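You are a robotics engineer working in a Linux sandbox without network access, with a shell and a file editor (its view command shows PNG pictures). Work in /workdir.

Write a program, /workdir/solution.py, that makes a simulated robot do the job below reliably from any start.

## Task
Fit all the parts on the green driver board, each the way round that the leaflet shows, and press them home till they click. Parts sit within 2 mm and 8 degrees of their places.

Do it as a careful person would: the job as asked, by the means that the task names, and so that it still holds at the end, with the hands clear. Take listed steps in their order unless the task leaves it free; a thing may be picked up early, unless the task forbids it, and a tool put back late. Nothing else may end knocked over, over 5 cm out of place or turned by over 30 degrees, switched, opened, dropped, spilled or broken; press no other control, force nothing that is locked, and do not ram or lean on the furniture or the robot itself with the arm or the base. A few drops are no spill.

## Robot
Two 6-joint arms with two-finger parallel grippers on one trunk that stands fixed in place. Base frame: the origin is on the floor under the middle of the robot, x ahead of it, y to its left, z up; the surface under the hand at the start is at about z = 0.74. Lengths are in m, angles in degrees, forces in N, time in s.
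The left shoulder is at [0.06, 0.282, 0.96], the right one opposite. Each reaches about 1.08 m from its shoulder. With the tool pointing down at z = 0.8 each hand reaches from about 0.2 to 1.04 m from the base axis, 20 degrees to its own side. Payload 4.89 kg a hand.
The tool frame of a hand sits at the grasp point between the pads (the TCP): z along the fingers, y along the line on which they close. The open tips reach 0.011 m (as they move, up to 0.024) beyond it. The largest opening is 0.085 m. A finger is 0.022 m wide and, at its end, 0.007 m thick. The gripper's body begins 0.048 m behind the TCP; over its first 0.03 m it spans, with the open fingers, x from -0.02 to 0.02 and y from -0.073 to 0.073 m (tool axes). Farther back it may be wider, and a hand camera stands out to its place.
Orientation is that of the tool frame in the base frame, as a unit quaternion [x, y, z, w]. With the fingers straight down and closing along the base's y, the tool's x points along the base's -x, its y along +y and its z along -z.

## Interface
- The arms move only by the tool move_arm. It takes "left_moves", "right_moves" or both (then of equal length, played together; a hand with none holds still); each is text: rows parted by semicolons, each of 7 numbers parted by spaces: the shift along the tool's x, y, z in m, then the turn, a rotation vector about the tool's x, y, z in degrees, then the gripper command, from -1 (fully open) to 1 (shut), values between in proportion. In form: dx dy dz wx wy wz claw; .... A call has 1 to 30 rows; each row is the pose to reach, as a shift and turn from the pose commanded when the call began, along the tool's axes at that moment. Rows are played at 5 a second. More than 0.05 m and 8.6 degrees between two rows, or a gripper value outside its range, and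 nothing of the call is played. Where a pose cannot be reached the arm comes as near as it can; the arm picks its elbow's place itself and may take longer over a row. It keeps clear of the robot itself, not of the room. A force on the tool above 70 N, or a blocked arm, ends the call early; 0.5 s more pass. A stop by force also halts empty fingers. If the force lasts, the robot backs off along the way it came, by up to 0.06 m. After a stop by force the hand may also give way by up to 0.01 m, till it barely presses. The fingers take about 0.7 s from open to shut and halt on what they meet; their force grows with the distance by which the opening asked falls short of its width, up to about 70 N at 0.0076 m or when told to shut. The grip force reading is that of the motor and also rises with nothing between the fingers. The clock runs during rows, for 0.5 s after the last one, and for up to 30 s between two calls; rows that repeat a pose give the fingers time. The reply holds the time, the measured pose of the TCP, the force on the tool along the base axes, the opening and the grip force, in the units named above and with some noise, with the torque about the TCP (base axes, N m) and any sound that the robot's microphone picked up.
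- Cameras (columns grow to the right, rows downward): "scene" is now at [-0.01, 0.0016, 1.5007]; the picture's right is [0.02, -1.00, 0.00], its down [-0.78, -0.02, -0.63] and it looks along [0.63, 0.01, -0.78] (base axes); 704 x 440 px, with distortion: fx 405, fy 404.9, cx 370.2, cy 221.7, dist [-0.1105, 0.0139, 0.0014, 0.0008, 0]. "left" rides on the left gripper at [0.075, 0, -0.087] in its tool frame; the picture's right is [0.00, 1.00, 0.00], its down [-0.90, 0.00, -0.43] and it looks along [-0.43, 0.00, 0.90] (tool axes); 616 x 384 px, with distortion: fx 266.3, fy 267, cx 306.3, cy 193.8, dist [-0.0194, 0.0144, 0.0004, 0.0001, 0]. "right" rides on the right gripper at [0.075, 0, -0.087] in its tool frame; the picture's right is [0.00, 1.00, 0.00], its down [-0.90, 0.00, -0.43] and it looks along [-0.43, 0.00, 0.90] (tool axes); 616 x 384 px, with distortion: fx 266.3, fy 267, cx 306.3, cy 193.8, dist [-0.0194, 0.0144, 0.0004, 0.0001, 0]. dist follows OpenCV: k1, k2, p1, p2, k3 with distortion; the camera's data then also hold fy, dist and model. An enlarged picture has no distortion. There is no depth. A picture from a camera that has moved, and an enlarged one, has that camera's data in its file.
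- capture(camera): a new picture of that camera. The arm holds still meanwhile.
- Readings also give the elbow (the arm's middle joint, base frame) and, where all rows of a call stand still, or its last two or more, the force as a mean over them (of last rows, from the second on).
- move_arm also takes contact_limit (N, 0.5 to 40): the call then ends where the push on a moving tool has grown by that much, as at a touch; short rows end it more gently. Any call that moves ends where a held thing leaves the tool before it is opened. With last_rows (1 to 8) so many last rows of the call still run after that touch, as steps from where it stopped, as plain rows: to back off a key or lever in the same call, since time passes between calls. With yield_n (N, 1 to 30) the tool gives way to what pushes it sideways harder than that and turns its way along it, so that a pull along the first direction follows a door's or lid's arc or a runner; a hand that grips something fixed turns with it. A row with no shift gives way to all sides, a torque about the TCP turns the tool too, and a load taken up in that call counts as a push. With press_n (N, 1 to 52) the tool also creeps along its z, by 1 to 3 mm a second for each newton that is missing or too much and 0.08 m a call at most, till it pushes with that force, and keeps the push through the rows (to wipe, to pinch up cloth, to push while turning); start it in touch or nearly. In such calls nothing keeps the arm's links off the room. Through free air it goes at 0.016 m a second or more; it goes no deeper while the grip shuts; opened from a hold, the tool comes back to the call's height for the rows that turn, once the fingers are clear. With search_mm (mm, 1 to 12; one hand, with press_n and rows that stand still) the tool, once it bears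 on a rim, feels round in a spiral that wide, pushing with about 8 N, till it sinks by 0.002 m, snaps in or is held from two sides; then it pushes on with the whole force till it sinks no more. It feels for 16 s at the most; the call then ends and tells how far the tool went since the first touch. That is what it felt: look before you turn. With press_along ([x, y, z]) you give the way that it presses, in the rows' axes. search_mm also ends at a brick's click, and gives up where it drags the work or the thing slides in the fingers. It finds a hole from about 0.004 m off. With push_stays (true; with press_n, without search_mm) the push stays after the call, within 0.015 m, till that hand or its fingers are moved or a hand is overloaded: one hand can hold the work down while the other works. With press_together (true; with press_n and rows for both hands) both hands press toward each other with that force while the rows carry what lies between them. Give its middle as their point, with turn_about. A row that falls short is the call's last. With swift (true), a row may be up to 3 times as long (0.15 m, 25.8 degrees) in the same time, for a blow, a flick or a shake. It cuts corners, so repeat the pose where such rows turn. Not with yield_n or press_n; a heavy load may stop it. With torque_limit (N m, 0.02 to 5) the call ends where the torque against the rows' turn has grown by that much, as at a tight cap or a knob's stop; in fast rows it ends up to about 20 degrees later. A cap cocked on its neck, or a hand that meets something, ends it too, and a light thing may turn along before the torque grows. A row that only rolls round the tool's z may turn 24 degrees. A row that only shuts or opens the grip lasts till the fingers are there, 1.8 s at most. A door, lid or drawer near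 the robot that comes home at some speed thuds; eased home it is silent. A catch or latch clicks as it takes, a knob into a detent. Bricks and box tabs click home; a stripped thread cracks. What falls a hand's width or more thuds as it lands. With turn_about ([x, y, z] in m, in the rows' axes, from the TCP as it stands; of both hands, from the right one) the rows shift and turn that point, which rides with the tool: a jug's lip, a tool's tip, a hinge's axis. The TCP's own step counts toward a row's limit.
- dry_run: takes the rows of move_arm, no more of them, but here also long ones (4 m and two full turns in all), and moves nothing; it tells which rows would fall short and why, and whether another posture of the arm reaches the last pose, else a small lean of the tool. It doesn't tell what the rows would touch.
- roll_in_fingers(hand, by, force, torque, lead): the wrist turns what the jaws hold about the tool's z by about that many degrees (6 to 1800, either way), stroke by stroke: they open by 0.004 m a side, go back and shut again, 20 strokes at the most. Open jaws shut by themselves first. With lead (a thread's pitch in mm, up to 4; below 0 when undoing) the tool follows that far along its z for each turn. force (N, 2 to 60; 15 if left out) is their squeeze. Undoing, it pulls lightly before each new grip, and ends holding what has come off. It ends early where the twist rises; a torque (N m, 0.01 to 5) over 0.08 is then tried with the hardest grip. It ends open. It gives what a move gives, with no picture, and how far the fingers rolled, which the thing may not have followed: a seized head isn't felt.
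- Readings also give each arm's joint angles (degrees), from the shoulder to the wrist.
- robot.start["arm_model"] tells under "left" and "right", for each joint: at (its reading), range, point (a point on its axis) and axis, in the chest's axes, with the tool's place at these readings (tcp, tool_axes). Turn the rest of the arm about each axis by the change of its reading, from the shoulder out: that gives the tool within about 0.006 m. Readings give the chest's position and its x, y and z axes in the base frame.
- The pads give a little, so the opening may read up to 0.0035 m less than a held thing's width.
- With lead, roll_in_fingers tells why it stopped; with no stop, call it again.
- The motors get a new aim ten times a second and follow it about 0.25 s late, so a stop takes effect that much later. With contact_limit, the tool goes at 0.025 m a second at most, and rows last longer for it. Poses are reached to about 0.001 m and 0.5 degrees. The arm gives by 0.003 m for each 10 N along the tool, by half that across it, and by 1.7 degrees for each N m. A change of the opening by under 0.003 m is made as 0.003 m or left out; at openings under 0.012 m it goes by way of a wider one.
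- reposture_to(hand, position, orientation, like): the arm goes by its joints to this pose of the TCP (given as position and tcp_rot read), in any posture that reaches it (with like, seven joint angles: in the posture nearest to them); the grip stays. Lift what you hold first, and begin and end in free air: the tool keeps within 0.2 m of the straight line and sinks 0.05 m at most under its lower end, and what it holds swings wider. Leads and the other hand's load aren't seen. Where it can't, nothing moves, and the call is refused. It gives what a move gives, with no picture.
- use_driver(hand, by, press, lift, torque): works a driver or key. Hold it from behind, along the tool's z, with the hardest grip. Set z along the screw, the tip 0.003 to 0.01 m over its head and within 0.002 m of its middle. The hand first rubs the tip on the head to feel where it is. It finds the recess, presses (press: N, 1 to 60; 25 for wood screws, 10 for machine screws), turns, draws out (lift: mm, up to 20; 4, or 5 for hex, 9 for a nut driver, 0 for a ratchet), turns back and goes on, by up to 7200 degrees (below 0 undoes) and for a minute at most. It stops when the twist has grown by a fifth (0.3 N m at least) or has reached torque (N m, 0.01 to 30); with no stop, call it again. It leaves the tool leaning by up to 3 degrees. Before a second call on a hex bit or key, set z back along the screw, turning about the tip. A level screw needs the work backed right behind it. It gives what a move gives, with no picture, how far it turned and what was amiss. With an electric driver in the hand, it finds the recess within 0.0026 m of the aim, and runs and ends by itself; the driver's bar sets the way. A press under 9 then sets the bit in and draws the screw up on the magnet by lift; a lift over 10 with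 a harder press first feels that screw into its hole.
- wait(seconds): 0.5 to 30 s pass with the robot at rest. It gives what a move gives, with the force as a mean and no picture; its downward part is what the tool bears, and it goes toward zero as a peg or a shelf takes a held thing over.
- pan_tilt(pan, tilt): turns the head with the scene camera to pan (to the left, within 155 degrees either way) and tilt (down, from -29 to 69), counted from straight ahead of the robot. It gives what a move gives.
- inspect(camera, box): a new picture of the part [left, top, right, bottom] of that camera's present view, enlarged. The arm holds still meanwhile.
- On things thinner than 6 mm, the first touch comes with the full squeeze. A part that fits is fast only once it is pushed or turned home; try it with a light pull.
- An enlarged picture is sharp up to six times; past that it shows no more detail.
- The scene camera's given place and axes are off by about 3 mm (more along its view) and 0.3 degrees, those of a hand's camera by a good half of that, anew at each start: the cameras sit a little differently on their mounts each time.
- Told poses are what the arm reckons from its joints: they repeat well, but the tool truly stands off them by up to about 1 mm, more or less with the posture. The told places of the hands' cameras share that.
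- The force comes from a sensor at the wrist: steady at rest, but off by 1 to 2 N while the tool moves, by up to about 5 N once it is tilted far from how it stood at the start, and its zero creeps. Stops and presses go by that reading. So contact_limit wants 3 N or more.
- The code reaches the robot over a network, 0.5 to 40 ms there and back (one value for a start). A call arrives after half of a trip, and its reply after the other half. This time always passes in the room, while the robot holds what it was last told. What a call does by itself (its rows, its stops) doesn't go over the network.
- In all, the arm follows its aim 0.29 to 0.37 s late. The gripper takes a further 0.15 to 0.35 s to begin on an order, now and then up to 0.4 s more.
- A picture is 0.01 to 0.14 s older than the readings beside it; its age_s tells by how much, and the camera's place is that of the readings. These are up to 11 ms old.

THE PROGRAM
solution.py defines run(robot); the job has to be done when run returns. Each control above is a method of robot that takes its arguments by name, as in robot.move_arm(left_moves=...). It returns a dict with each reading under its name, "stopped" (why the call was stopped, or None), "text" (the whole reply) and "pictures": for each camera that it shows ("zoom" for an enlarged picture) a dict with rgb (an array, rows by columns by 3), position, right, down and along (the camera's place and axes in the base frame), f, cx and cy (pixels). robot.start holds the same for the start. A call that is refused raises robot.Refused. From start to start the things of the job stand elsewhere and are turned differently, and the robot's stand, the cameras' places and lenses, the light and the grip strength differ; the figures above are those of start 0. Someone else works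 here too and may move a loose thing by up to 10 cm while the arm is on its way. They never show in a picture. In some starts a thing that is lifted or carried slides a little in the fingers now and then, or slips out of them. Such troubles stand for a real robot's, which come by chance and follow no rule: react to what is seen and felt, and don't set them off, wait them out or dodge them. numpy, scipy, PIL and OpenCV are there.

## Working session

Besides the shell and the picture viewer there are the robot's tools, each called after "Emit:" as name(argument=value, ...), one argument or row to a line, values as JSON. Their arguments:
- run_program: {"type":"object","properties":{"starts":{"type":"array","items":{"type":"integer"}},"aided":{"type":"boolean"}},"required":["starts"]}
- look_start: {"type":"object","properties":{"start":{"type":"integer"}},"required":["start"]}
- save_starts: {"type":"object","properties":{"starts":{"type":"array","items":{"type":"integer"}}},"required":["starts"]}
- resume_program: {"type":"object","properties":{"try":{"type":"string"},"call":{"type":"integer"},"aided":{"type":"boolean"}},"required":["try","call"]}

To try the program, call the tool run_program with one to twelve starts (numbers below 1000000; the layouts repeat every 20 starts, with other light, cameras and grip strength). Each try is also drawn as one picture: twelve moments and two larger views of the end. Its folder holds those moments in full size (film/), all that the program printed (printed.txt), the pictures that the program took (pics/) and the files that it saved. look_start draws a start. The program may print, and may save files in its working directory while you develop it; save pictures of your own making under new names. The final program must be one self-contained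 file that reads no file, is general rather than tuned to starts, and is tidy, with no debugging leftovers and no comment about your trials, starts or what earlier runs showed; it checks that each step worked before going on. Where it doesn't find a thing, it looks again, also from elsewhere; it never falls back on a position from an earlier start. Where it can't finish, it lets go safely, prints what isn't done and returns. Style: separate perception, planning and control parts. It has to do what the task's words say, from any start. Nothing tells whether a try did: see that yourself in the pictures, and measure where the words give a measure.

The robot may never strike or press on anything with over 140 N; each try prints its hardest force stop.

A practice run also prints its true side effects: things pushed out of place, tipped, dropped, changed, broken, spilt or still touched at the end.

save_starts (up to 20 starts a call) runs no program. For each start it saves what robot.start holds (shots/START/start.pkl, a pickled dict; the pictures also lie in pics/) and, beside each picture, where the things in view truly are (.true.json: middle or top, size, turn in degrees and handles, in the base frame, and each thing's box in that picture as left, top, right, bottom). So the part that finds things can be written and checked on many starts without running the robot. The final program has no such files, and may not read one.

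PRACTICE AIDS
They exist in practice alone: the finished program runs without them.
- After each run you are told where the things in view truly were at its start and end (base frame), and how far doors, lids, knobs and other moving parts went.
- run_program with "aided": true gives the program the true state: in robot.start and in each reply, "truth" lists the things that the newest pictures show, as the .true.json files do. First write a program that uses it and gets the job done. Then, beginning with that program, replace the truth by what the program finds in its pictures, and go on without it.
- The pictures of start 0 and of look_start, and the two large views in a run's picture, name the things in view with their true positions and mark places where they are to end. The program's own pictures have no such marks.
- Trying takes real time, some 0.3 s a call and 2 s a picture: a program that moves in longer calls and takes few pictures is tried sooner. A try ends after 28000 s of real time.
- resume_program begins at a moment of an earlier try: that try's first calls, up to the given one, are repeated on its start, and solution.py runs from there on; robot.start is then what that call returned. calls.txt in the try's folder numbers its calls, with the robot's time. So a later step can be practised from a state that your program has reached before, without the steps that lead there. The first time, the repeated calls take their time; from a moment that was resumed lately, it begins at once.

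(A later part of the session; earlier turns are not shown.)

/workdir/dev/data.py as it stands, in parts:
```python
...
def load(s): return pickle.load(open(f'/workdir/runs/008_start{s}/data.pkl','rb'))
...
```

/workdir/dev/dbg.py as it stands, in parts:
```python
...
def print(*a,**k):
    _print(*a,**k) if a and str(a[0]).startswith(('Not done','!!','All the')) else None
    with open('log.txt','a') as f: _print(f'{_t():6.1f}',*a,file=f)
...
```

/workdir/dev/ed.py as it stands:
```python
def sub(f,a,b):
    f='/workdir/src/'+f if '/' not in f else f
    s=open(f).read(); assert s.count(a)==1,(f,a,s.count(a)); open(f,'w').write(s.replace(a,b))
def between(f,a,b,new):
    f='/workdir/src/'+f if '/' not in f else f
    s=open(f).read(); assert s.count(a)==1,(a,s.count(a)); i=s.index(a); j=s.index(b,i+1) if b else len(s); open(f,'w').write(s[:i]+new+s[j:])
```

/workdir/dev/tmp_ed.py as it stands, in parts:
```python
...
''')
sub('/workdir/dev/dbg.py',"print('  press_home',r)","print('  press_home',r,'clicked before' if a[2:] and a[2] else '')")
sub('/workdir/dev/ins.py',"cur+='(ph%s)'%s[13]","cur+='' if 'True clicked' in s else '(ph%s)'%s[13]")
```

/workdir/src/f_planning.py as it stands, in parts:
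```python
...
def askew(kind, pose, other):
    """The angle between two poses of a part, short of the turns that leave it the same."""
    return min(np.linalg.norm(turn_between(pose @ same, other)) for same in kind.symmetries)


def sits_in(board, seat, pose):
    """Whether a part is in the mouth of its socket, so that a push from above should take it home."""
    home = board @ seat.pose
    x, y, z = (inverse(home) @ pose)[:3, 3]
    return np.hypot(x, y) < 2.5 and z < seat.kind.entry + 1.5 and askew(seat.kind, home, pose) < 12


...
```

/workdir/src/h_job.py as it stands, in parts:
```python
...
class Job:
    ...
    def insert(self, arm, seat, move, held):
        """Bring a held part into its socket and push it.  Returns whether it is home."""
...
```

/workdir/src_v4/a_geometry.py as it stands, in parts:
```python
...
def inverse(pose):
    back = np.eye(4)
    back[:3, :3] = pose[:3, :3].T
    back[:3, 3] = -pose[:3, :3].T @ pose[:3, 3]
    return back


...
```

```bash
cd /workdir; cat src/g_control.py
```

```text
# ======================================================================================
# Control
# ======================================================================================

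def camera_pose(picture):
    pose = frame(picture["right"], picture["down"], picture["along"], np.array(picture["position"]) * 1000)
    pose[:3, :3] = Rotation.from_matrix(pose[:3, :3]).as_matrix()
    return pose


def upright_tool(x, y, z):
    return frame(-X, Y, -Z, (x, y, z))


GIVE = np.array([0.15, 0.15, 0.3])  # mm by which an arm gives for each newton, along the tool's axes
# Steps of a push, in N, each with a wiggle in mm that frees pins which have wedged in a socket's mouth.
PRESSES = ((10, 0), (20, 0), (29, 0), (38, 0), (44, 1.5), (50, 0), (54, 1.5), (54, 2))


class Arm:
    """One arm with its gripper and its camera."""

    def __init__(self, robot, side):
        self.robot, self.side = robot, side
        self.camera_fix, self.white = np.eye(4), np.ones(3, np.float32)
        self.opening, self.clicked = 85, False
        self.read(robot.start)
        picture = robot.start["pictures"][side]
        self.mount = inverse(self.pose) @ camera_pose(picture)
        self.lens = picture["f"], np.array([picture["cx"], picture["cy"]]), np.array(picture["rgb"].shape[1::-1])

    def read(self, reply):
        self.pose = shift(np.array(reply[f"{self.side}_position"]) * 1000)
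        self.pose[:3, :3] = Rotation.from_quat(reply[f"{self.side}_tcp_rot"]).as_matrix()
        self.gap = reply[f"{self.side}_finger_gap"] * 1000
        self.force = np.array(reply[f"{self.side}_wrist_force"])
        self.clicked |= any(sound in str(reply.get("heard")) for sound in ("snap", "click"))

    def play(self, poses, **options):
        """Go through the poses, one a row.  Returns why the arm stopped early, or None."""
        claw = np.clip(1 - self.opening / 42.5, -1, 1)
        for first in range(0, len(poses), 30):
            start = poses[first - 1] if first else self.pose
            rows = [(*(inverse(start) @ pose)[:3, 3] / 1000, *turn_between(start, pose), claw)
                    for pose in poses[first:first + 30]]
            text = "; ".join(" ".join(f"{value:.5f}" for value in row) for row in rows)
            try:
                reply = self.robot.move_arm(**{f"{self.side}_moves": text}, **options)
            except self.robot.Refused as refusal:
                return str(refusal) or "refused"
            self.read(reply)
            if reply["stopped"]:
                return reply["stopped"]
        return None

    def go(self, pose):
        return self.play(straight(self.pose, pose) + [pose])

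    def rise(self, height, way=Z):
        return self.go(shift(height * way) @ self.pose)

    def lower(self, pose, way=Z, force=3):
        """Line up over a pose and go down to it gently.  Returns how far short of it something stopped the hand."""
        def height():
            return (self.pose[:3, 3] - pose[:3, 3]) @ way

        top, near = (shift(distance * way) @ pose for distance in (height(), min(height(), 7)))
        self.play(straight(self.pose, top, 5, 3) + [top] + straight(top, near, 5) + straight(near, pose, 1.5) + [pose],
                  contact_limit=force)
        return height()

    def bear(self, force, wiggle=0):
        """Move the arm's aim by as much as should bring the force on the tool to this one, and wiggle it sideways."""
        axes = self.pose[:3, :3]
        aim = shift(axes @ (GIVE * (axes.T @ (self.force - force)))) @ self.pose
        return self.play([aim] + ([shift(wiggle * way) @ aim for way in (-X, X, Y, -Y, 0 * X)] if wiggle else []))

    def press(self, home, play):
        """Push straight down, harder and harder, and then ease off.

        The push ends once there has been a click and the tool is within some play of a height, or well past that height.
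        """
        rest = self.force
        for force, wiggle in PRESSES:
            if self.pose[2, 3] - home < (play if self.clicked else -3) or self.bear(rest + force * Z, wiggle):
                break
        for _ in range(3):
            if np.linalg.norm(self.force - rest) > 4:
                self.bear(rest + Z)

    def feel_round(self, width):
        """Press lightly and feel in a spiral for an opening."""
        self.play([self.pose] * 8, press_n=10, press_along=list(self.pose[:3, :3].T @ -Z), search_mm=width)

    def set_opening(self, opening):
        self.opening = opening
        self.play([self.pose])

    def holds(self, move):
        """Whether the fingers are shut on something as wide as a move expects."""
        return (move.width - 1.1 if move.exact else 3) < self.gap < move.width + 1.6

    def fingers(self):
        return [apply(self.pose, solid.corners) for solid in finger_solids(self.gap)]

    def look(self, point, width, covers=None, backdrop=None):
        """An enlarged picture round a point, that many mm wide there."""
        f, centre, size = self.lens
        local = apply(inverse(self.pose @ self.mount), point)
        half = np.clip(width / 2 * f / local[2], 52, size[0] / 2) * size / size[0]
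        middle = np.clip(centre + f * local[:2] / local[2], half, size - half)
        return self.enlarge(np.hstack([middle - half, middle + half]), covers, backdrop)

    def enlarge(self, box, covers=None, backdrop=None):
        """A picture of a box of the camera's view.  Unless told otherwise, the fingers count as covering it."""
        picture = self.robot.inspect(camera=self.side, box=[int(round(edge)) for edge in box])["pictures"]["zoom"]
        rgb = cv2.GaussianBlur(picture["rgb"].astype(np.float32) * self.white, (0, 0), 0.7)
        return Layer(rgb, self.pose @ self.mount @ self.camera_fix, picture["f"], (picture["cx"], picture["cy"]),
                     self.fingers() if covers is None else covers, backdrop)
```

```bash
cd /workdir; cat src/c_models.py; grep -n "def plan_press" -A32 src/f_planning.py; grep -n "def sits_in" -A14 src/f_planning.py
```

```text
@dataclass
class Hold:
    """A pair of opposite faces that the fingers can close on."""
    heading: float      # direction of closing, from the part's x axis
    width: float
    half_length: float  # the faces' extent across the direction of closing ...
    bottom: float       # ... and along the part's z
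    top: float
    middle: tuple = (0, 0)
    lowest: float = -99  # the pads must stay above this z
    cost: float = 0


@dataclass(eq=False)
class Kind:
    """A sort of part."""
    name: str
    colour: int
    solids: list
    holds: list
    sides: tuple             # the part's axes that can point up while it lies on a side
    back: tuple = (0, 0, -1)  # the direction that points up while it lies on its back
    ways_round: int = 1      # how many turns about z leave it the same
    spare_lean: tuple = ((0, 0),)  # leans about x and y from which it settles upright; empty if it cannot stand
    spare_fall: tuple = (0, 25)  # leans, towards its back, from which it settles on a side
    seat_height: float = 30
    entry: float = 6         # how far over its seat it meets its socket
    least_fit: float = 0.3   # the quality of fit from which it counts as recognised
    crown: tuple = None      # the point to press it by, if that is not the middle of its top

    def __post_init__(self):
        self.shape = Shape(self.solids)
        self.crown = self.crown or (0, 0, self.shape.high[2])
        self.symmetries = [turn(Z, 360 * i / self.ways_round) for i in range(self.ways_round)]


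def plug(name, colour, ways):
    width = 5 * ways
    places = 5 * (np.arange(ways) - (ways - 1) / 2)
    tongue = np.array([(sx * (width / 2 - 0.9 - inset), sy * (3.05 - inset), z) for sx in (-1, 1) for sy in (-1, 1)
                       for inset, z in ((0.9, 0), (0, 0.9), (0, 6))])
    solids = [block(colour, 0, 0, width, 12, 6, 18.8, 0.5), Solid(tongue, colour),
              *[block(DARK, x, 6.02, 3.3, 0.04, 9, 14.4) for x in places],
              *[disc(PALE, x, -1.5, 3.55, 18.8, 19.05) for x in places]]
    return Kind(name, colour, solids, [Hold(0, width, 6, 6, 18.8), Hold(90, 12, width / 2, 6, 18.8)], (X, -X, Y, -Y))


CONTROLLER = Kind(
    "controller", BLUE,
    [block(BLUE, -2, 0, 45, 18, 8.5, 10.1, 0.2), *header(0, 7.6, 14, X), *header(0, -7.6, 14, X),
     block(PALE, -20.4, 0, 8.1, 7.6, 10.1, 14.1, 0.5), block(PALE, -10.3, 0, 3.3, 3.3, 10.1, 11),
     block(DARK, -1, 0, 8, 8, 10.1, 11.1), block(PALE, 11.4, 0, 4.5, 4.5, 10.1, 12)],
    [Hold(90, 18, 11, 7, 10.1), Hold(0, 45, 9, 8.5, 10.1, (-2, 0)), Hold(90, 18, 7, 7, 10.1, (13.5, 0), cost=1.5),
     Hold(90, 18, 7, 8.5, 10.1, (-17.5, 0), cost=1.5)], (Y + 0.12 * Z, -Y + 0.12 * Z),
    back=(-0.085, 0, -1), spare_lean=((0, 0), (0, -56), (0, 70)), spare_fall=(0,), crown=(-2, 0, 11.1))
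DRIVER = Kind(
    "driver", RED,
    [block(RED, 0, 0, 16, 20.6, 8.5, 10.1, 0.2), *header(6.35, 0, 8, Y), *header(-6.35, 0, 8, Y),
     block(PALE, 0, 3, 8.8, 12, 10.1, 21.9), disc(YELLOW, 0, -7.1, 4.7, 10.1, 12.1, 0.3)],
    [Hold(0, 8.8, 6, 11, 21.9, (0, 3), 11.6), Hold(90, 20.6, 8, 6, 10.1), Hold(0, 16, 10, 8.5, 10.1)],
    (X - 0.29 * Z, -X - 0.29 * Z, Y - 0.62 * Z, -Y - 0.11 * Z),
    spare_lean=((0, 0), (0, -6), (0, 6), (0, -12), (0, 12), (-20, 0)), crown=(0, 3, 21.9))
DISPLAY = Kind(
    "display", BLUE,
    [block(BLUE, 0, 0, 27.9, 27.9, 8.5, 10.1, 0.2), *header(0, 12, 7, X), *header(10.45, -12, 2, X),
     *header(-10.45, -12, 2, X), block(DARK, 0, -1, 26.6, 16.8, 10.1, 12.1),
     block(ORANGE, 0, -11.7, 12, 4.6, 10.1, 10.4)],
    [Hold(0, 27.9, 13, 7.5, 10.1), Hold(90, 27.9, 11, 7.5, 10.1)], (Y + 0.18 * Z, -Y + 0.18 * Z),
    spare_fall=(0,))
RELAY = Kind(
    "relay", BLUE, [block(BLUE, 0, 0, 15.6, 19, 8.5, 24, 0.5), *header(5.8, 0, 6, Y), *header(-5.8, 0, 6, Y)],
    [Hold(0, 15.6, 9.5, 8.5, 24), Hold(90, 19, 7.8, 8.5, 24)], (X, Y), ways_round=2)
FUSE = Kind(
    "fuse", YELLOW,
    [block(YELLOW, 0, 0, 18.2, 4.1, 6, 16.5, 0.4), block(YELLOW, 0, 0, 18.8, 5, 16.5, 18.5, 0.4),
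     block(PALE, 4.6, 0, 5.2, 0.8, 0, 6), block(PALE, -4.6, 0, 5.2, 0.8, 0, 6)],
    [Hold(0, 18.5, 2.2, 9, 18.5), Hold(90, 5, 9, 12, 18.5)], (Y + 0.05 * Z, X + 0.03 * Z),
    ways_round=2, spare_lean=())
GREEN_PLUG = plug("green plug", GREEN, 3)
ORANGE_PLUG = plug("orange plug", ORANGE, 2)
KNOB = Kind(
    "knob", DARK,
    [disc(DARK, 0, 0, 17.1, 0, 11.6, 0.2), disc(PALE, 0, 0, 12.6, 15, 15.3),
     Solid(np.vstack([disc(DARK, 0, 0, 16.4, 11.6, 12).points, disc(DARK, 0, 0, 14.9, 14.6, 15).points]), DARK)],
    [Hold(heading, 17, 3, 1, 11.6) for heading in (0, 45, 90, 135)], (Y,), ways_round=24, seat_height=37,
    entry=8.3, least_fit=0.48)
KINDS = (CONTROLLER, DRIVER, DISPLAY, RELAY, FUSE, GREEN_PLUG, ORANGE_PLUG, KNOB)


@dataclass(eq=False)
class Seat:
    """A place on the board and the kind of part that belongs there."""
    label: str
    kind: Kind
    x: float
    y: float

    @property
    def pose(self):
        return shift(self.x, self.y, self.kind.seat_height)


# The leaflet's steps, in its order.
SEATS = (Seat("CONTROLLER", CONTROLLER, -66, -42),
         Seat("BASE", DRIVER, 8, 8), Seat("SHOULDER", DRIVER, 48, 8), Seat("ELBOW", DRIVER, 88, 8),
         Seat("DISPLAY", DISPLAY, 2, -42), Seat("RELAYS, far", RELAY, -40, 48), Seat("RELAYS, near", RELAY, -40, 8),
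         Seat("FUSE", FUSE, -86, 8),
         Seat("BASE", GREEN_PLUG, 8, 52), Seat("SHOULDER", GREEN_PLUG, 48, 52), Seat("ELBOW", GREEN_PLUG, 88, 52),
         Seat("6 V IN", ORANGE_PLUG, -86, 52), Seat("SPEED", KNOB, 52, -42), Seat("TRIM", KNOB, 90, -42))

TABLE_HEIGHT = 740
MAT_TOP, PRINT_TOP, SOCKET_TOP = 8, 28, 36


def socket_solids(seat):
    """What stands on the board to take a part."""
    kind, x, y = seat.kind, seat.x, seat.y
    if kind is KNOB:
        return [block(BLUE, x, y, 12, 12, PRINT_TOP, SOCKET_TOP, 0.3), disc(PALE, x, y, 5.95, SOCKET_TOP, 43.8),
                disc(PALE, x, y, 4.5, 43.8, 45.3)]
    single = {FUSE: (DARK, 18.8, 5.9), GREEN_PLUG: (GREEN, 17.8, 10.6), ORANGE_PLUG: (ORANGE, 12.8, 10.6)}
    if kind in single:
        return [block(single[kind][0], x, y, *single[kind][1:], PRINT_TOP, SOCKET_TOP)]
    strips = [solid.bounds for solid in kind.solids if solid.colour == DARK and solid.bounds[0, 2] == 6]
    marks = [disc(YELLOW, x, y - 14.5, 4.3, PRINT_TOP, PRINT_TOP + 0.05)] if kind is DRIVER else []
    return marks + [block(DARK, *((low + high) / 2)[:2] + (x, y), *(high - low)[:2] + 2.3, PRINT_TOP, SOCKET_TOP)
                    for low, high in strips]


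BOARD_SOLIDS = [block(LACQUER, 0, 0, 220, 140, PRINT_TOP - 1.6, PRINT_TOP),
                *[solid for seat in SEATS for solid in socket_solids(seat)],
                *[disc(DARK, x, 27, 6, PRINT_TOP, 35) for x in (28, 68)],
                *[disc(PALE, x, 27, 5, 35, 35.1) for x in (28, 68)],
                *[disc(PALE, x, y, 4.1, PRINT_TOP, 29.5) for x in (-105, 105) for y in (-65, 65)]]
BASE_PLATE = block(DARK, 0, 0, 240, 160, MAT_TOP, 14)

# The mat and what stands on and round it, in the mat's frame.  That is the board's, till the board shifts.
MAT = block(PALE, 0, 0, 620, 320, 0, MAT_TOP)
STANDS = [block(DARK, x, y, width, depth, MAT_TOP, 15) for x, y, width, depth in (
    (160, 60, 24, 16.6), (212, 60, 24, 16.6), (264, 60, 24, 16.6), (-200, 60, 19, 16.6), (-272, -15, 12, 25.2))]
# Room that is left to whatever stands beside and behind the mat, and to the wall on the right.
WALL = 665
KEEP_OUT = [block(PALE, -500, 5, 302, 310, 0, 84), block(PALE, -520, 5, 270, 280, 0, 135),
            block(PALE, 490, 5, 316, 260, 0, 48), block(PALE, WALL + 150, 0, 300, 1500, 0, 1000),
            *[block(PALE, 0, y + 100, 600 if y < 300 else 1400, 200, 0, (y - 160) * 1.37) for y in range(170, 370, 10)]]


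def board_shape(fitted, around=()):
    """The board with the parts that are on it."""
    parts = [solid.moved(seat.pose) for seat in fitted for solid in seat.kind.solids
             if solid.bounds[1, 2] + seat.kind.seat_height > SOCKET_TOP + 0.1]
    return Shape([*BOARD_SOLIDS, *parts, *around])


def tip_reach(gap):
    """How far the fingertips stand beyond the TCP at an opening."""
    return float(np.interp(gap, (0, 9, 17, 25, 34, 42.5, 53, 64, 75, 85),
                           (24.2, 24.5, 24.4, 24, 23.1, 22.2, 20.3, 17.8, 14.6, 11)))


def pad_solids(gap):
    """The two finger pads as the camera sees them, in the tool's frame."""
    tip = tip_reach(gap)
    outline = [(6.1 + 4.75 * np.cos(a), tip - 4.75 + 4.75 * np.sin(a)) for a in np.linspace(0, np.pi / 2, 5)]
    return [Solid(np.array([(sx * x, side * (gap / 2 + y), z) for x, z in outline + [(10.85, tip - 30)]
                            for sx in (-1, 1) for y in (-0.2, 6.35)]), DARK) for side in (-1, 1)]


def finger_solids(gap):
    """Boxes round both pads, the plates behind them and the links that carry them."""
    tip, inner = tip_reach(gap), gap / 2
    spans = ((11, 0, 6.6, 38, 0), (8, 6.6, 13, 40, 7), (14, 0, 25, 62, 38))
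    return [block(DARK, 0, side * (inner + (near + far) / 2), 2 * half, far - near, tip - back, tip - front)
            for half, near, far, back, front in spans for side in (-1, 1)]


# Knuckles, body, flange, side box and camera.
HAND_SOLIDS = [block(DARK, 0, 0, 36, 110, -60, -34), block(DARK, 0, 0, 40, 146, -92, -52),
               block(DARK, 0, 0, 76, 84, -200, -100), block(DARK, -43, 0, 26, 40, -124, -83),
               block(DARK, 69, 0, 62, 34, -130, -85)]
416:def plan_press(chains, terrain, seat, side):
417-    """An arm, that side's if it can, and the pose of its shut fingertips on a part that is home; or None."""
418-    crown = terrain.board @ seat.pose @ shift(seat.kind.crown)
419-    tools = np.array([crown @ turn(Z, heading) @ frame(-X, Y, -Z) @ shift(0, 0, -tip_reach(0)) for heading in range(0, 360, 90)])
420-    options = [(cost + abs(chain.roll(tool)) / 500 + 2 * (name != side), name, tool) for name, chain in chains.items()
421-               for cost, tool in zip(pose_costs(chain, terrain, shift(0.7 * Z) @ tools, 0), tools)]
422-    cost, side, tool = min(options, key=lambda option: option[0])
423-    return (side, tool) if cost < np.inf else None
424-
425-
426-def askew(kind, pose, other):
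427-    """The angle between two poses of a part, short of the turns that leave it the same."""
428-    return min(np.linalg.norm(turn_between(pose @ same, other)) for same in kind.symmetries)
429-
430-
431-def sits_in(board, seat, pose):
432-    """Whether a part is in the mouth of its socket, so that a push from above should take it home."""
433-    home = board @ seat.pose
434-    x, y, z = (inverse(home) @ pose)[:3, 3]
435-    return np.hypot(x, y) < 2.5 and z < seat.kind.entry + 1.5 and askew(seat.kind, home, pose) < 12
436-
437-
438-def made_in_vain(history, kind, pose):
439-    """Of some (pose, move) pairs, the moves that began with a part lying just as it does now."""
440-    return [replace(move, grip=inverse(pose) @ before @ move.grip) for before, move in history
441-            if alike(kind, before[None], pose)[0]]
442-
443-
444-def way_out(tool):
445-    """The steepest direction in which the pads slide along what they are round."""
446-    return unit(Z - tool[2, 1] * tool[:3, 1])
447-
448-
431:def sits_in(board, seat, pose):
432-    """Whether a part is in the mouth of its socket, so that a push from above should take it home."""
433-    home = board @ seat.pose
434-    x, y, z = (inverse(home) @ pose)[:3, 3]
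435-    return np.hypot(x, y) < 2.5 and z < seat.kind.entry + 1.5 and askew(seat.kind, home, pose) < 12
436-
437-
438-def made_in_vain(history, kind, pose):
439-    """Of some (pose, move) pairs, the moves that began with a part lying just as it does now."""
440-    return [replace(move, grip=inverse(pose) @ before @ move.grip) for before, move in history
441-            if alike(kind, before[None], pose)[0]]
442-
443-
444-def way_out(tool):
445-    """The steepest direction in which the pads slide along what they are round."""
```

```bash
cd /workdir; cat dev/lg.py; cat dev/hh.py; python dev/hh.py 23; ls shots | head -30; python - <<'E'
import json,glob
f=sorted(glob.glob('/workdir/shots/0/**/*.true.json',recursive=True))[0]
d=json.load(open(f))
for t in (d if isinstance(d,list) else d.get('things',d)):
    if 'knob' in json.dumps(t): print(t)
E
```

```text
import sys,re
d=sys.argv[1]; a=float(sys.argv[2]) if len(sys.argv)>2 else 0; b=float(sys.argv[3]) if len(sys.argv)>3 else 1e9
brief=len(sys.argv)>4
import glob
d=glob.glob('/workdir/runs/%03d_start%s'%(int(d.split('_')[0]),d.split('_')[1]))[0]
last=None; out=[]
for l in open(d+'/log.txt'):
    m=re.match(r' *([\d.]+) (.*)',l)
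    if not m: out.append('\n'+l.rstrip()); continue
    t=float(m[1]); s=m[2]
    if not a<=t<=b: continue
    if 'it sank and bears' in s: continue
    s=re.sub(r"\{'the \w+ tool went since the first touch': \[.*\]\}",'',s)
    s=re.sub(r"stopped in row \d+ \(\w+ hand\): ",'',s)
    s=s.replace("'",'').replace(', ',',').replace('-0.0,','0,').replace('-0.0]','0]').replace('.0,',',').replace('.0]',']').replace('recognise','rec').replace('opening','op').replace('confirm','cf').replace('in hand','ih').replace('lean,','').replace('cost,','c').replace('((','(')
    if s.startswith('  op'): s='  '+' '.join(s.split()[:3])
    if s.startswith('things'): s=s if not brief else ' '.join(s.split()[:2]+s.split()[-1:])
    if brief and s.startswith(('  board','  ih')): continue
    s=s[:200]
    if s.startswith('  '): out.append(' |'+s.strip())
    else: out.append('\n%d %s'%(t,s))
print(''.join(out))
import sys,re,glob,collections
# final height over the seat, per kind
H=collections.defaultdict(list)
for d in sorted(glob.glob('/workdir/runs/0%s_start*'%sys.argv[1])):
    last=None;ph=False
    for l in open(d+'/log.txt'):
        s=l[7:]
        if s.startswith('  b '): last=float(re.findall(r'\[([-\d., e]+)\]',s)[0].split(',')[2])
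        if s.startswith('  press_home'): ph=True
        if s.startswith('== FIT'):
            if 'True' in s: H[s[7:11]].append('%s:%.1f%s'%(d.split('start')[1],last+0,'p'*ph))
            ph=False
for k,v in H.items():
    v=v if k in('cont','disp') else [x for x in v if float(x.split(':')[1].strip('p'))>0.5 or 'p' in x]
    print(k,' '.join(v))
cont 65:2.3p 67:2.5p 68:1.9p 73:0.9p 74:1.9p 79:1.9p 91:2.2p 97:2.4p
driv 65:-1.6p 65:-1.0p 65:-0.3p 67:-1.3p 67:-2.0p 67:-0.5p 68:-0.8p 68:-1.1p 68:-1.1p 73:-0.3p 73:-0.9p 73:0.0p 74:-1.1p 74:-0.6p 74:-1.3p 79:2.0p 79:-1.0p 79:-0.6p 91:-0.4p 91:-1.6p 91:-1.2p 97:-0.4p 97:0.1p 97:-1.3p
disp 65:-0.7p 67:0.1p 68:1.5p 73:1.3p 74:2.4p 79:1.0p 91:2.2p 97:1.8p
rela 65:-0.1p 65:-0.5p 67:-0.8p 67:-0.4p 68:-0.8p 68:-0.4p 73:-0.4p 73:-0.2p 74:-1.1p 74:-0.9p 79:0.1p 79:-0.6p 91:0.3p 91:0.2p 97:-0.2p 97:0.1p
fuse 65:0.0p 67:-0.2p 68:0.3p 73:-0.8p 74:0.4p 79:-0.2p 91:2.6p 97:-0.2p
gree 65:-0.3p 65:-0.5p 65:0.5p 67:2.4p 67:0.0p 67:1.0p 68:-1.0p 68:-0.8p 68:-0.7p 73:-0.2p 73:-1.1p 73:-0.6p 74:-0.8p 74:-0.9p 74:2.1p 79:-1.0p 79:2.3p 79:-0.4p 91:-0.6p 91:-0.9p 91:-0.9p 97:2.5p 97:1.7p 97:2.5p
oran 65:-0.2p 67:-0.5p 68:-0.6p 73:-0.5p 74:-0.4p 79:2.4p 91:2.6p 97:-0.2p
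knob 65:-0.3p 65:-0.6p 67:-0.6p 67:-1.2p 68:-0.8p 68:-0.7p 74:-1.0p 74:-0.6p 79:-0.7p 79:-1.3p 91:-1.1p 91:-0.8p 97:-1.1p 97:-0.8p
0
1
10
11
12
13
14
15
16
17
18
19
2
3
4
5
6
7
8
9
{'name': 'black knob', 'centre': [0.527, -0.044, 0.755], 'size': [0.017, 0.017, 0.015], 'yaw': -117.0, 'tilt': 0, 'foot_top_z': [0.748, 0.763], 'box': [39, 83, 63, 98]}
{'name': 'black knob', 'centre': [0.419, -0.05, 0.747], 'size': [0.017, 0.017, 0.015], 'yaw': 174.0, 'tilt': 0, 'foot_top_z': [0.74, 0.755]}
```

```bash
cd /workdir; for s in 65 67 68 73 74 79 91 97; do echo "== $s"; python dev/lg.py 23_$s 0 3000 | grep -E "PLAN (knob|driver|relay|gree|oran|fuse|cont|disp)" | python -c "
import sys,re
for l in sys.stdin:
    if 'press_home' not in l and 'lower' not in l: continue
    lows=re.findall(r'lower \[([^\]]*)\] \[([^\]]*)\]',l)
    if len(lows)>=3: print(l.split()[2][:4], 'ins z',lows[1][0].split(',')[2],'touch %.2f'%(float(lows[-1][0].split(',')[2])-2),'F',lows[-1][1].split(',')[2],end=' ; ')
"; echo; done; grep -n "knob" runs/023_start65/*.txt | head -0; ls runs/023_start65 | grep -v "^d[0-9]"
```

```text
== 65
cont ins z 5.8 touch 2.05 F 0.9 ; driv ins z 5.51 touch -1.15 F 2.6 ; driv ins z 6.21 touch 0.15 F 0.7 ; driv ins z 6.6 touch -1.25 F 4.1 ; disp ins z 5.58 touch -0.85 F 1 ; rela ins z 5.22 touch -0.65 F 1.2 ; rela ins z 5.5 touch -1.05 F 1.2 ; fuse ins z 5.68 touch -0.55 F 3.8 ; gree ins z 4.99 touch -0.10 F 2.8 ; gree ins z 4.92 touch -0.20 F 0.6 ; gree ins z 6.1 touch -0.60 F 1.2 ; oran ins z 6.35 touch -0.30 F 3 ; knob ins z 0.7 touch -0.45 F -0.1 ; knob ins z 0.71 touch -0.75 F 2.7 ; 
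== 67
cont ins z 6.2 touch 0.80 F 0.4 ; driv ins z 5.89 touch -0.70 F 2.9 ; driv ins z 5.41 touch -0.60 F 2.6 ; driv ins z 4.99 touch -0.40 F 0.4 ; disp ins z 5.98 touch -0.60 F 0.1 ; rela ins z 6.31 touch -0.60 F 0.5 ; rela ins z 5.3 touch -0.80 F 0.1 ; fuse ins z 5.59 touch -0.30 F 0.6 ; gree ins z 5 touch 0.45 F 0.6 ; gree ins z 4.9 touch 0.15 F 2.6 ; gree ins z 5.95 touch -0.35 F -0.3 ; oran ins z 4.97 touch 0.05 F 0.1 ; knob ins z 0.5 touch -1.20 F 1.7 ; knob ins z 0 touch -1.10 F 0.4 ; 
== 68
cont ins z 7 touch 1.55 F 0.9 ; driv ins z 4.9 touch -1.15 F 3.4 ; driv ins z 4.81 touch -1.15 F 0.8 ; driv ins z 5.89 touch -0.25 F 0.6 ; disp ins z 6.9 touch 1.55 F 0.3 ; rela ins z 6 touch -0.25 F 0.9 ; rela ins z 5.8 touch -0.45 F 0.6 ; fuse ins z 5.54 touch 0.15 F 0.6 ; gree ins z 4.1 touch -0.90 F 1.1 ; gree ins z 4.72 touch -0.50 F 2.9 ; gree ins z 5.1 touch 0.30 F 1.2 ; oran ins z 5 touch 0.10 F 1 ; knob ins z 0.6 touch -1.15 F 0.9 ; knob ins z 0.7 touch -1.95 F 1.2 ; knob ins z 6.9 touch -1.25 F 2.7 ; 
== 73
cont ins z 5.93 touch 0.10 F 4.5 ; driv ins z 5.79 touch -1.10 F 1.5 ; driv ins z 5.19 touch -0.90 F 1.2 ; driv ins z 5.71 touch -0.60 F 0.6 ; disp ins z 5.92 touch 4.10 F 1.1 ; rela ins z 6.4 touch -0.60 F 2.2 ; rela ins z 5.5 touch -0.50 F 1.1 ; fuse ins z 7.27 touch 0.30 F 1.2 ; gree ins z 4.82 touch -0.15 F 1.8 ; gree ins z 4 touch -0.05 F 1.3 ; gree ins z 4.3 touch -0.45 F 2.2 ; oran ins z 5 touch -0.15 F 1.1 ; knob ins z 3.2 touch -1.50 F 1.5 ; 
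== 74
cont ins z 6 touch 1.25 F 1.5 ; driv ins z 5.21 touch -0.55 F 0.8 ; driv ins z 5.2 touch -0.45 F 1.2 ; driv ins z 5.41 touch -0.85 F 0.8 ; disp ins z 4.16 touch 0.55 F 0.7 ; rela ins z 5.58 touch -0.75 F 2.3 ; rela ins z 5.7 touch -0.75 F 0.3 ; fuse ins z 7.16 touch -0.35 F 2.4 ; gree ins z 4.5 touch 0.00 F 2.2 ; gree ins z 4.3 touch 0.10 F 1.7 ; gree ins z 5.35 touch 0.70 F 1.9 ; oran ins z 4.87 touch 0.10 F 0.3 ; knob ins z 0.5 touch -1.35 F 1.1 ; knob ins z 0.69 touch -1.15 F 2.1 ; 
== 79
cont ins z 6.12 touch 1.95 F 0.9 ; driv ins z 6.6 touch 0.95 F 0.8 ; driv ins z 5 touch -0.05 F 0.9 ; driv ins z 5.3 touch -0.15 F 0.4 ; disp ins z 5.6 touch 0.35 F 0.7 ; rela ins z 5.22 touch 0.25 F 0.8 ; rela ins z 6.6 touch -0.25 F 0.6 ; fuse ins z 5.5 touch 0.05 F 0.9 ; gree ins z 4.8 touch -0.20 F 0.5 ; gree ins z 4.4 touch 1.00 F 0.5 ; gree ins z 4.52 touch -0.30 F 0.7 ; oran ins z 5.63 touch 0.50 F 0.5 ; knob ins z 0.51 touch -1.25 F 0.4 ; knob ins z -0.1 touch -1.05 F 2.3 ; 
== 91
cont ins z 5.4 touch 1.85 F 1 ; driv ins z 6.3 touch -1.05 F 0.9 ; driv ins z 5.19 touch -0.75 F 1.1 ; driv ins z 5.6 touch -1.15 F 2.7 ; disp ins z 5.94 touch 2.55 F 1.2 ; rela ins z 6.8 touch 0.15 F 0.5 ; rela ins z 6.2 touch -0.05 F 1.1 ; fuse ins z 7.46 touch 0.65 F 1.2 ; gree ins z 4.2 touch -0.50 F 0.4 ; gree ins z 4.3 touch -0.50 F 0 ; gree ins z 4 touch -0.10 F 0.9 ; oran ins z 5 touch 0.90 F 1.7 ; knob ins z 0.8 touch -0.45 F 0.7 ; knob ins z 0.6 touch -1.55 F -0.7 ; knob ins z 0.4 touch -0.45 F 3.7 ; 
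== 97
cont ins z 5 touch 0.55 F 0.3 ; driv ins z 5.29 touch -0.35 F 1.2 ; driv ins z 5.29 touch 0.05 F 3 ; driv ins z 5.11 touch -0.65 F 3.4 ; disp ins z 5.9 touch 1.35 F 1 ; rela ins z 6 touch -0.25 F 1.1 ; rela ins z 5.7 touch -0.35 F 3.6 ; fuse ins z 7.15 touch 0.15 F 1.6 ; gree ins z 4.99 touch 0.70 F 0.3 ; gree ins z 4.1 touch 0.60 F 0.5 ; gree ins z 4.6 touch 0.70 F -0.1 ; oran ins z 5.21 touch 0.40 F 1 ; knob ins z 0.2 touch -1.35 F 1.3 ; knob ins z 0.2 touch -1.45 F 2.3 ; 
calls.txt
film
film.png
log.txt
pics
printed.txt
solution.py
```

```bash
cd /workdir; cat dev/dbg.py; python dev/lg.py 23_73 840 1010 b
```

```text
import time as _time, pickle as _pickle, functools as _ft
_N=[0]; _JOB=[None]; _T0=_time.time()
_NOW=[0]; _CALLS=[0]
def _t(): return _NOW[0]
_print=print
def print(*a,**k):
    _print(*a,**k) if a and str(a[0]).startswith(('Not done','!!','All the')) else None
    with open('log.txt','a') as f: _print(f'{_t():6.1f}',*a,file=f)
def _pack(v): return dict(rgb=np.clip(v.rgb,0,255).astype(np.uint8),camera=v.camera,f=v.f,centre=v.centre,covers=v.covers,fitted=[SEATS.index(x) for x in _JOB[0].fitted],board=_JOB[0].board,mat=_JOB[0].mat,bd=v.backdrop is not None)
def _save(tag,shape,pose,views,**extra):
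    _N[0]+=1; ims=[]
    for v in views:
        im=v.rgb[:,:,::-1]; im=np.clip(255*(im/max(np.percentile(im,99.5),100))**0.8,0,255).astype(np.uint8).copy()
        o=outline_points(shape,pose,v,True) if pose is not None else None
        if o is not None:
            for p in o[1]: cv2.circle(im,(int(p[0]*16),int(p[1]*16)),14,(255,0,255),-1,cv2.LINE_AA,4)
        ims.append(cv2.resize(im,(616,385)))
    name=f'd{_N[0]:03d}_{tag}'.replace(' ','')
    cv2.imwrite(name+'.jpg',np.hstack(ims)); _pickle.dump(dict(views=[_pack(v) for v in views],pose=pose,**extra),open(name+'.pkl','wb')); return name[:4]
def _r(x,n=1): return np.round(x,n).tolist()
def _diff(a,b,m=np.zeros(3)): return _r(apply(b,m)-apply(a,m),2),_r(a[:3,:3]@turn_between(a,b))
def _wrap(name,after,owner=None):
    old=getattr(owner,name) if owner else globals()[name]
    @_ft.wraps(old)
    def new(*a,**k):
        t=_time.process_time(); r=old(*a,**k); after(r,_time.process_time()-t,*a,**k); return r
    setattr(owner,name,new) if owner else globals().__setitem__(name,new)
_wrap('__init__',lambda r,t,s,robot:_JOB.__setitem__(0,s),Job)
_wrap('find_board',lambda r,t,views,*a:print('board',None if r is None else _r(r[:3,3]),_save('board',board_shape([]),r,views),_r(t)))
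_wrap('find_camera_fix',lambda r,t,views,tool:print('fix',_r(r[0],2),_r(r[1][:3,3],2),_save('fix',Shape(pad_solids(85.1)),views[0].camera@inverse(r[1])@inverse(views[0].camera)@tool,views,tool=tool)))
_wrap('gauge',lambda r,t,s,side:print('table',side,_r(r,2)),Job)
_wrap('find_things',lambda r,t,views,board,*a:print('things',len(r),' '.join('PDBRGOY'[x.colour]+'%.0f,%.0f'%tuple(apply(inverse(board),x.middle)[:2]) for x in r),_save('survey',None,None,views,board=board)))
_wrap('recognise',lambda r,t,kinds,views,guess,mat:print('recognise',r[0].name,'q',_r(r[2],2),'at',_r(apply(inverse(_JOB[0].board)@r[1],r[0].shape.middle)),'off',_r(apply(r[1],r[0].shape.middle)-guess),'up',_r(r[1][2,:3],2),_save('rec_'+r[0].name,r[0].shape,r[1],views,guess=guess,kind=r[0].name),_r(t)))
def _c(r,t,kind,pose,view): print('  confirm',None if r is None else (_diff(pose,r,kind.shape.middle),_r(rate_pose(kind.shape,r,[view])[1],2)),_save('conf_'+kind.name,kind.shape,pose if r is None else r,[view],prior=pose,kind=kind.name))
_wrap('confirm',_c)
_wrap('find_in_hand',lambda r,t,kind,held,tool,view:print('  in hand',_diff(held,r[0],kind.shape.middle),_r(r[1],2),_save('held_'+kind.name,kind.shape,tool@r[0],[view],held=held,tool=tool,kind=kind.name)))
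_wrap('refine_board',lambda r,t,board,fitted,view:print('  board',_diff(board,r[0],apply(inverse(board),view.on_level(view.size/2,776))),_r(r[1],2),_save('reg',board_shape(fitted),r[0],[view],prior=board,fitted=[SEATS.index(s) for s in fitted])))
def _p(r,t,chains,terrain,kind,pose,seat,*a):
    print('PLAN',kind.name,seat.label,None if r is None else (r.side,'seat' if r.seats else 'table','w',_r(r.width),'' if r.exact else 'LOOSE','lean',_r(lean_of(pose@r.grip),0),_r(lean_of(r.target@r.grip),0),'cam',_r((pose@r.grip)[2,0],1),'up',_r(r.target[2,:3],2),'to',_r(r.target[:3,3],0),'cost',_r(r.cost,2)),_r(t))
_wrap('plan_move',_p)
def _rd(r,t,s,reply):
    s.reply=reply; s.force=np.array(reply[s.side+'_wrist_force']); _NOW[0]=reply['time_s']
    if _NOW[0]>2300: raise RuntimeError('time cap')
    if reply.get('heard'): print('  heard',reply['heard'])
_wrap('read',_rd,Arm)
def _pl(r,t,s,poses,**o):
    if r and ('contact_limit' not in o or 'left the tool' in r or 'passed its limit' in r): print('  STOP',s.side,r[:230])
    extra={k:v for k,v in s.reply.items() if not k.startswith(('left','right','chest','head','pict','text','time','stopped','truth','stops so','hardest','heard'))}
    if 'press_n' in o: print('  press',o['press_n'],o.get('search_mm',''),_r(s.pose[:3,3]-_LAST[0][:3,3],2),_r(s.force),_r(s.gap),extra or '')
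    elif extra: print('  reply',extra)
_wrap('play',_pl,Arm)
_LAST=[None]
def _lo(r,t,s,pose,*a,**k): _LAST[0]=pose; print('  lower',_r(s.pose[:3,3]-pose[:3,3],2),_r(s.force),'touch' if s.reply['stopped'] else '')
_wrap('lower',_lo,Arm)
_wrap('bear',lambda r,t,s,f,*a:print('  b',_r(s.pose[:3,3]-_LAST[0][:3,3]),_r(s.force,0)),Arm)
_wrap('push',lambda r,t,s,th,m:print('  PUSH'),Job)
_wrap('set_opening',lambda r,t,s,o:print('  opening',_r(o),_r(s.gap),s.reply[s.side+'_gripper_force'],_r(s.force)),Arm)
_wrap('travel',lambda r,t,s,arm,pose,*a,**k:r or print('  travel failed',arm.side,_r(pose[:3,3],0),_diff(pose,arm.pose),arm.reply[arm.side+'_joint angles']),Job)
_wrap('calibrate',lambda r,t,fix,tool,fv,board,bv:print('calibrate',_r(r[0][:3,3],2),_r(turn_between(np.eye(4),r[0]),2),'board',_r(r[1][:3,3],2),_save('cal',board_shape([]),r[1],[v.corrected(r[0]) for v in bv])))
_wrap('find_strays',lambda r,t,view,board,colour:print('strays',[(*_r(apply(inverse(board),x.middle)[:2],0),round(x.length)) for x in r],_save('strays',None,None,[view],colour=colour)))
_wrap('fit',lambda r,t,s,seat:print('== FIT',seat.kind.name,seat.label,r,'call',_CALLS[0],'MB',__import__('resource').getrusage(0).ru_maxrss//1024),Job)
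_wrap('press_home',lambda r,t,s,*a:print('  press_home',r,'clicked before' if a[2:] and a[2] else ''),Job)
_wrap('put_down',lambda r,t,s,*a:print('  PUT DOWN'),Job)
class _Robot:
    def __init__(s,r): s._r=r
    def __getattr__(s,n):
        if n in ('move_arm','inspect'): _CALLS[0]+=1
        return getattr(s._r,n)
_run0=run
def run(robot): _run0(_Robot(robot))
 |cf ([0.87,0.33,0],[0,0,0.2]),0.88) d081 |lower [0.12,-0.34,0.11] [0.1,-0.7,0.4] |op 0 10.2 |lower [0.53,0.03,5] [-0.1,-0.3,0.7] touch |b [0.5,0,5] [-1,0,7] |b [0.4,0.1,4.2] [-3,1,13] |b [0.5,0,2.6] [-2,1,19] |heard snap |b [0.4,0.1,-0.6] [-3,2,23] |b [0.4,0.1,-0.5] [3,0,11] |b [0.4,0.1,-0.5] [2,0,6] |b [0.4,0.2,-0.5] [3,-3,4] |op 15.9 15.7 |lower [-0.51,-0.27,1.85] [-0.3,-0.7,1.1] touch |press_home True clicked before
871 == FIT orange plug 6 V IN True call 522 MB 276
881 rec knob q 0.74 at [282.1,-112.8,16.1] off [5.5,-1.9,-1] up [0,0,1] d084 0.7
881 PLAN knob SPEED (right,seat,w,17,,0,0,cam,0,up,[0,0,1],to,[618,-46,779],c0.36) 1.0 |cf ([0.07,0.31,0],[0,0,-0.2]),0.6) d085 |lower [0.61,-0.01,0] [0.9,0.4,1.3] |op 0 16.3 |lower [0.34,-0.19,3.2] [1,1,1] touch |b [0.2,-0.1,0.7] [2,3,2] |b [0.5,0.1,0.2] [-1,-1,14] |heard snap |b [0.4,0.4,-0.8] [-2,0,23] |b [0.4,0.4,-0.8] [3,2,8] |b [0.4,0.4,-0.8] [3,3,5] |b [0.4,0.5,-0.8] [1,0,3] |op 22.3 22.4 |lower [0.44,0.26,0.5] [0.8,-0.1,1.5] touch
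920 things 1 d088
926 strays [(-24,52,25),(-31,21,30),(52,-41,18),(-74,56,14),(22,56,14),(-73,14,13),(-43,-43,10),(-35,-6,13)] d089
931 rec knob q 0.01 at [-20.3,70.6,14.8] off [18.3,-3.6,-21.2] up [0,0.86,-0.5] d090 2.1
937 rec knob q 0.0 at [-40.5,26.6,41.8] off [5.9,9.7,5.8] up [0,1,0.09] d091 2.0
950 rec knob q 0.61 at [52.1,-41.7,44.1] off [-0.3,-0.4,8.1] up [0,0,1] d092 0.6 |press_home False clicked before |lower [-0.06,0.16,0.2] [1.6,0.3,1.2] touch
968 things 1 d093
973 strays [(-24,52,25),(-32,20,32),(51,-42,18),(22,56,17),(-75,55,15),(-73,13,13),(-44,-43,10)] d094
978 rec knob q 0.0 at [-18.2,69.8,14.5] off [17.7,-6.2,-21.5] up [0,1,0] d095 2.0
984 rec knob q 0.0 at [-43.8,18.4,57] off [-1.7,11.8,21] up [0,0.85,0.53] d096 1.9
997 rec knob q 0.69 at [52.2,-41.9,44.3] off [-0.3,-1.5,8.3] up [0,0,1] d097 0.6 |press_home False
997 PLAN knob SPEED (right,seat,w,17,,0,0,cam,0,up,[0,0,1],to,[618,-47,779],c0.15) 0.7 |cf ([-0.02,-0.14,0],[0,0,-0.1]),0.6) d098 |lower [0.29,0.48,-0.05] [1.4,0.3,1.7] |op 0 16.3
```

```bash
cd /workdir; cp -r src src_v5; cat dev/ed.py; grep -n "sits_in\|PROUD" src/*.py; cat > /tmp/e1.py <<'E'
import sys; sys.path.insert(0,'/workdir/dev')
from ed import *
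sub('c_models.py','''ways_round=24, seat_height=37,
    entry=8.3, least_fit=0.48)''','''ways_round=24, seat_height=36.5,
    entry=8.8, least_fit=0.48, crown=(0, 0, 15))''')
between('f_planning.py','def sits_in(board, seat, pose):','def made_in_vain','''def proud_of(board, seat, pose):
    """How far over its seat a part stands, if it is in line with its socket; else infinity."""
    home = board @ seat.pose
    x, y, z = (inverse(home) @ pose)[:3, 3]
    return z if np.hypot(x, y) < 2.5 and askew(seat.kind, home, pose) < 12 else np.inf


''')
E
cd dev && python /tmp/e1.py; grep -n "def proud_of" -A12 ../src/f_planning.py; cat ins.py
```

```text
def sub(f,a,b):
    f='/workdir/src/'+f if '/' not in f else f
    s=open(f).read(); assert s.count(a)==1,(f,a,s.count(a)); open(f,'w').write(s.replace(a,b))
def between(f,a,b,new):
    f='/workdir/src/'+f if '/' not in f else f
    s=open(f).read(); assert s.count(a)==1,(a,s.count(a)); i=s.index(a); j=s.index(b,i+1) if b else len(s); open(f,'w').write(s[:i]+new+s[j:])
src/f_planning.py:135:PROUD = 2         # the fingers need room at a seat only till the part is this near home
src/f_planning.py:353:    seated = [(0, (terrain.board @ shift(PROUD * Z) @ seat.pose @ same)[None]) for same in ways_round]
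src/f_planning.py:431:def sits_in(board, seat, pose):
src/h_job.py:297:        way_round = inverse(self.board @ shift(PROUD * Z) @ seat.pose) @ move.target
src/h_job.py:354:            if not pressed and sits_in(self.board, seat, thing.pose):
431:def proud_of(board, seat, pose):
432-    """How far over its seat a part stands, if it is in line with its socket; else infinity."""
433-    home = board @ seat.pose
434-    x, y, z = (inverse(home) @ pose)[:3, 3]
435-    return z if np.hypot(x, y) < 2.5 and askew(seat.kind, home, pose) < 12 else np.inf
436-
437-
438-def made_in_vain(history, kind, pose):
439-    """Of some (pose, move) pairs, the moves that began with a part lying just as it does now."""
440-    return [replace(move, grip=inverse(pose) @ before @ move.grip) for before, move in history
441-            if alike(kind, before[None], pose)[0]]
442-
443-
import sys,re,glob
for d in sorted(glob.glob('/workdir/runs/%03d_start*'%int(sys.argv[1]))):
    if len(sys.argv)>2 and d.split('start')[1] not in sys.argv[2:]: continue
    out=[]; cur=''; last=None; t0=0
    for l in open(d+'/log.txt'):
        m=re.match(r' *([\d.]+) (.*)',l)
        if not m: continue
        t=float(m[1]); s=m[2]
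        vs=[[float(x) for x in v.split(',')] for v in re.findall(r'\[([-\d., e]+)\]',s)]
        if s.startswith('  b '): last=vs; continue
        if s.startswith('  heard'):
            cur+='!' if 'snap' in s else '<%s>'%s[8:]
            if last: cur+='%.0f'%last[1][2]
            last=None; continue
        if last and '!' not in cur[-4:]: cur+='~%.1f'%last[0][2]
        last=None
        if s.startswith('PLAN'): cur+=' '+('None' if 'None' in s else ('S' if "'seat'" in s else 'L' if 'LOOSE' in s else 't'))
        elif s.startswith('  confirm None'): cur+='(moved)'
        elif s.startswith('  STOP'): cur+='(slip)' if 'left the tool' in s else '(70N)' if 'limit' in s else '(spiral)' if 'sank' in s else '(%s)'%s[30:70]
        elif s.startswith('  reply'): cur+='(%s)'%s[10:60].upper()
        elif s.startswith('  travel failed'): cur+='(TRAVELFAIL)'
        elif s.startswith('  PUT'): cur+='(put)'
        elif s.startswith('  PUSH'): cur+='(push)'
        elif s.startswith('  press_home'): cur+='' if 'True clicked' in s else '(ph%s)'%s[13]
        elif s.startswith('things'): cur+='(sv)'
        elif s.startswith('== FIT'):
            out.append('%s@%d:%s%s'%(s[7:11],t,cur,'' if 'True' in s else ' FAIL')); cur=''
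    print(d.split('/')[-1],' | '.join(out),cur)
```

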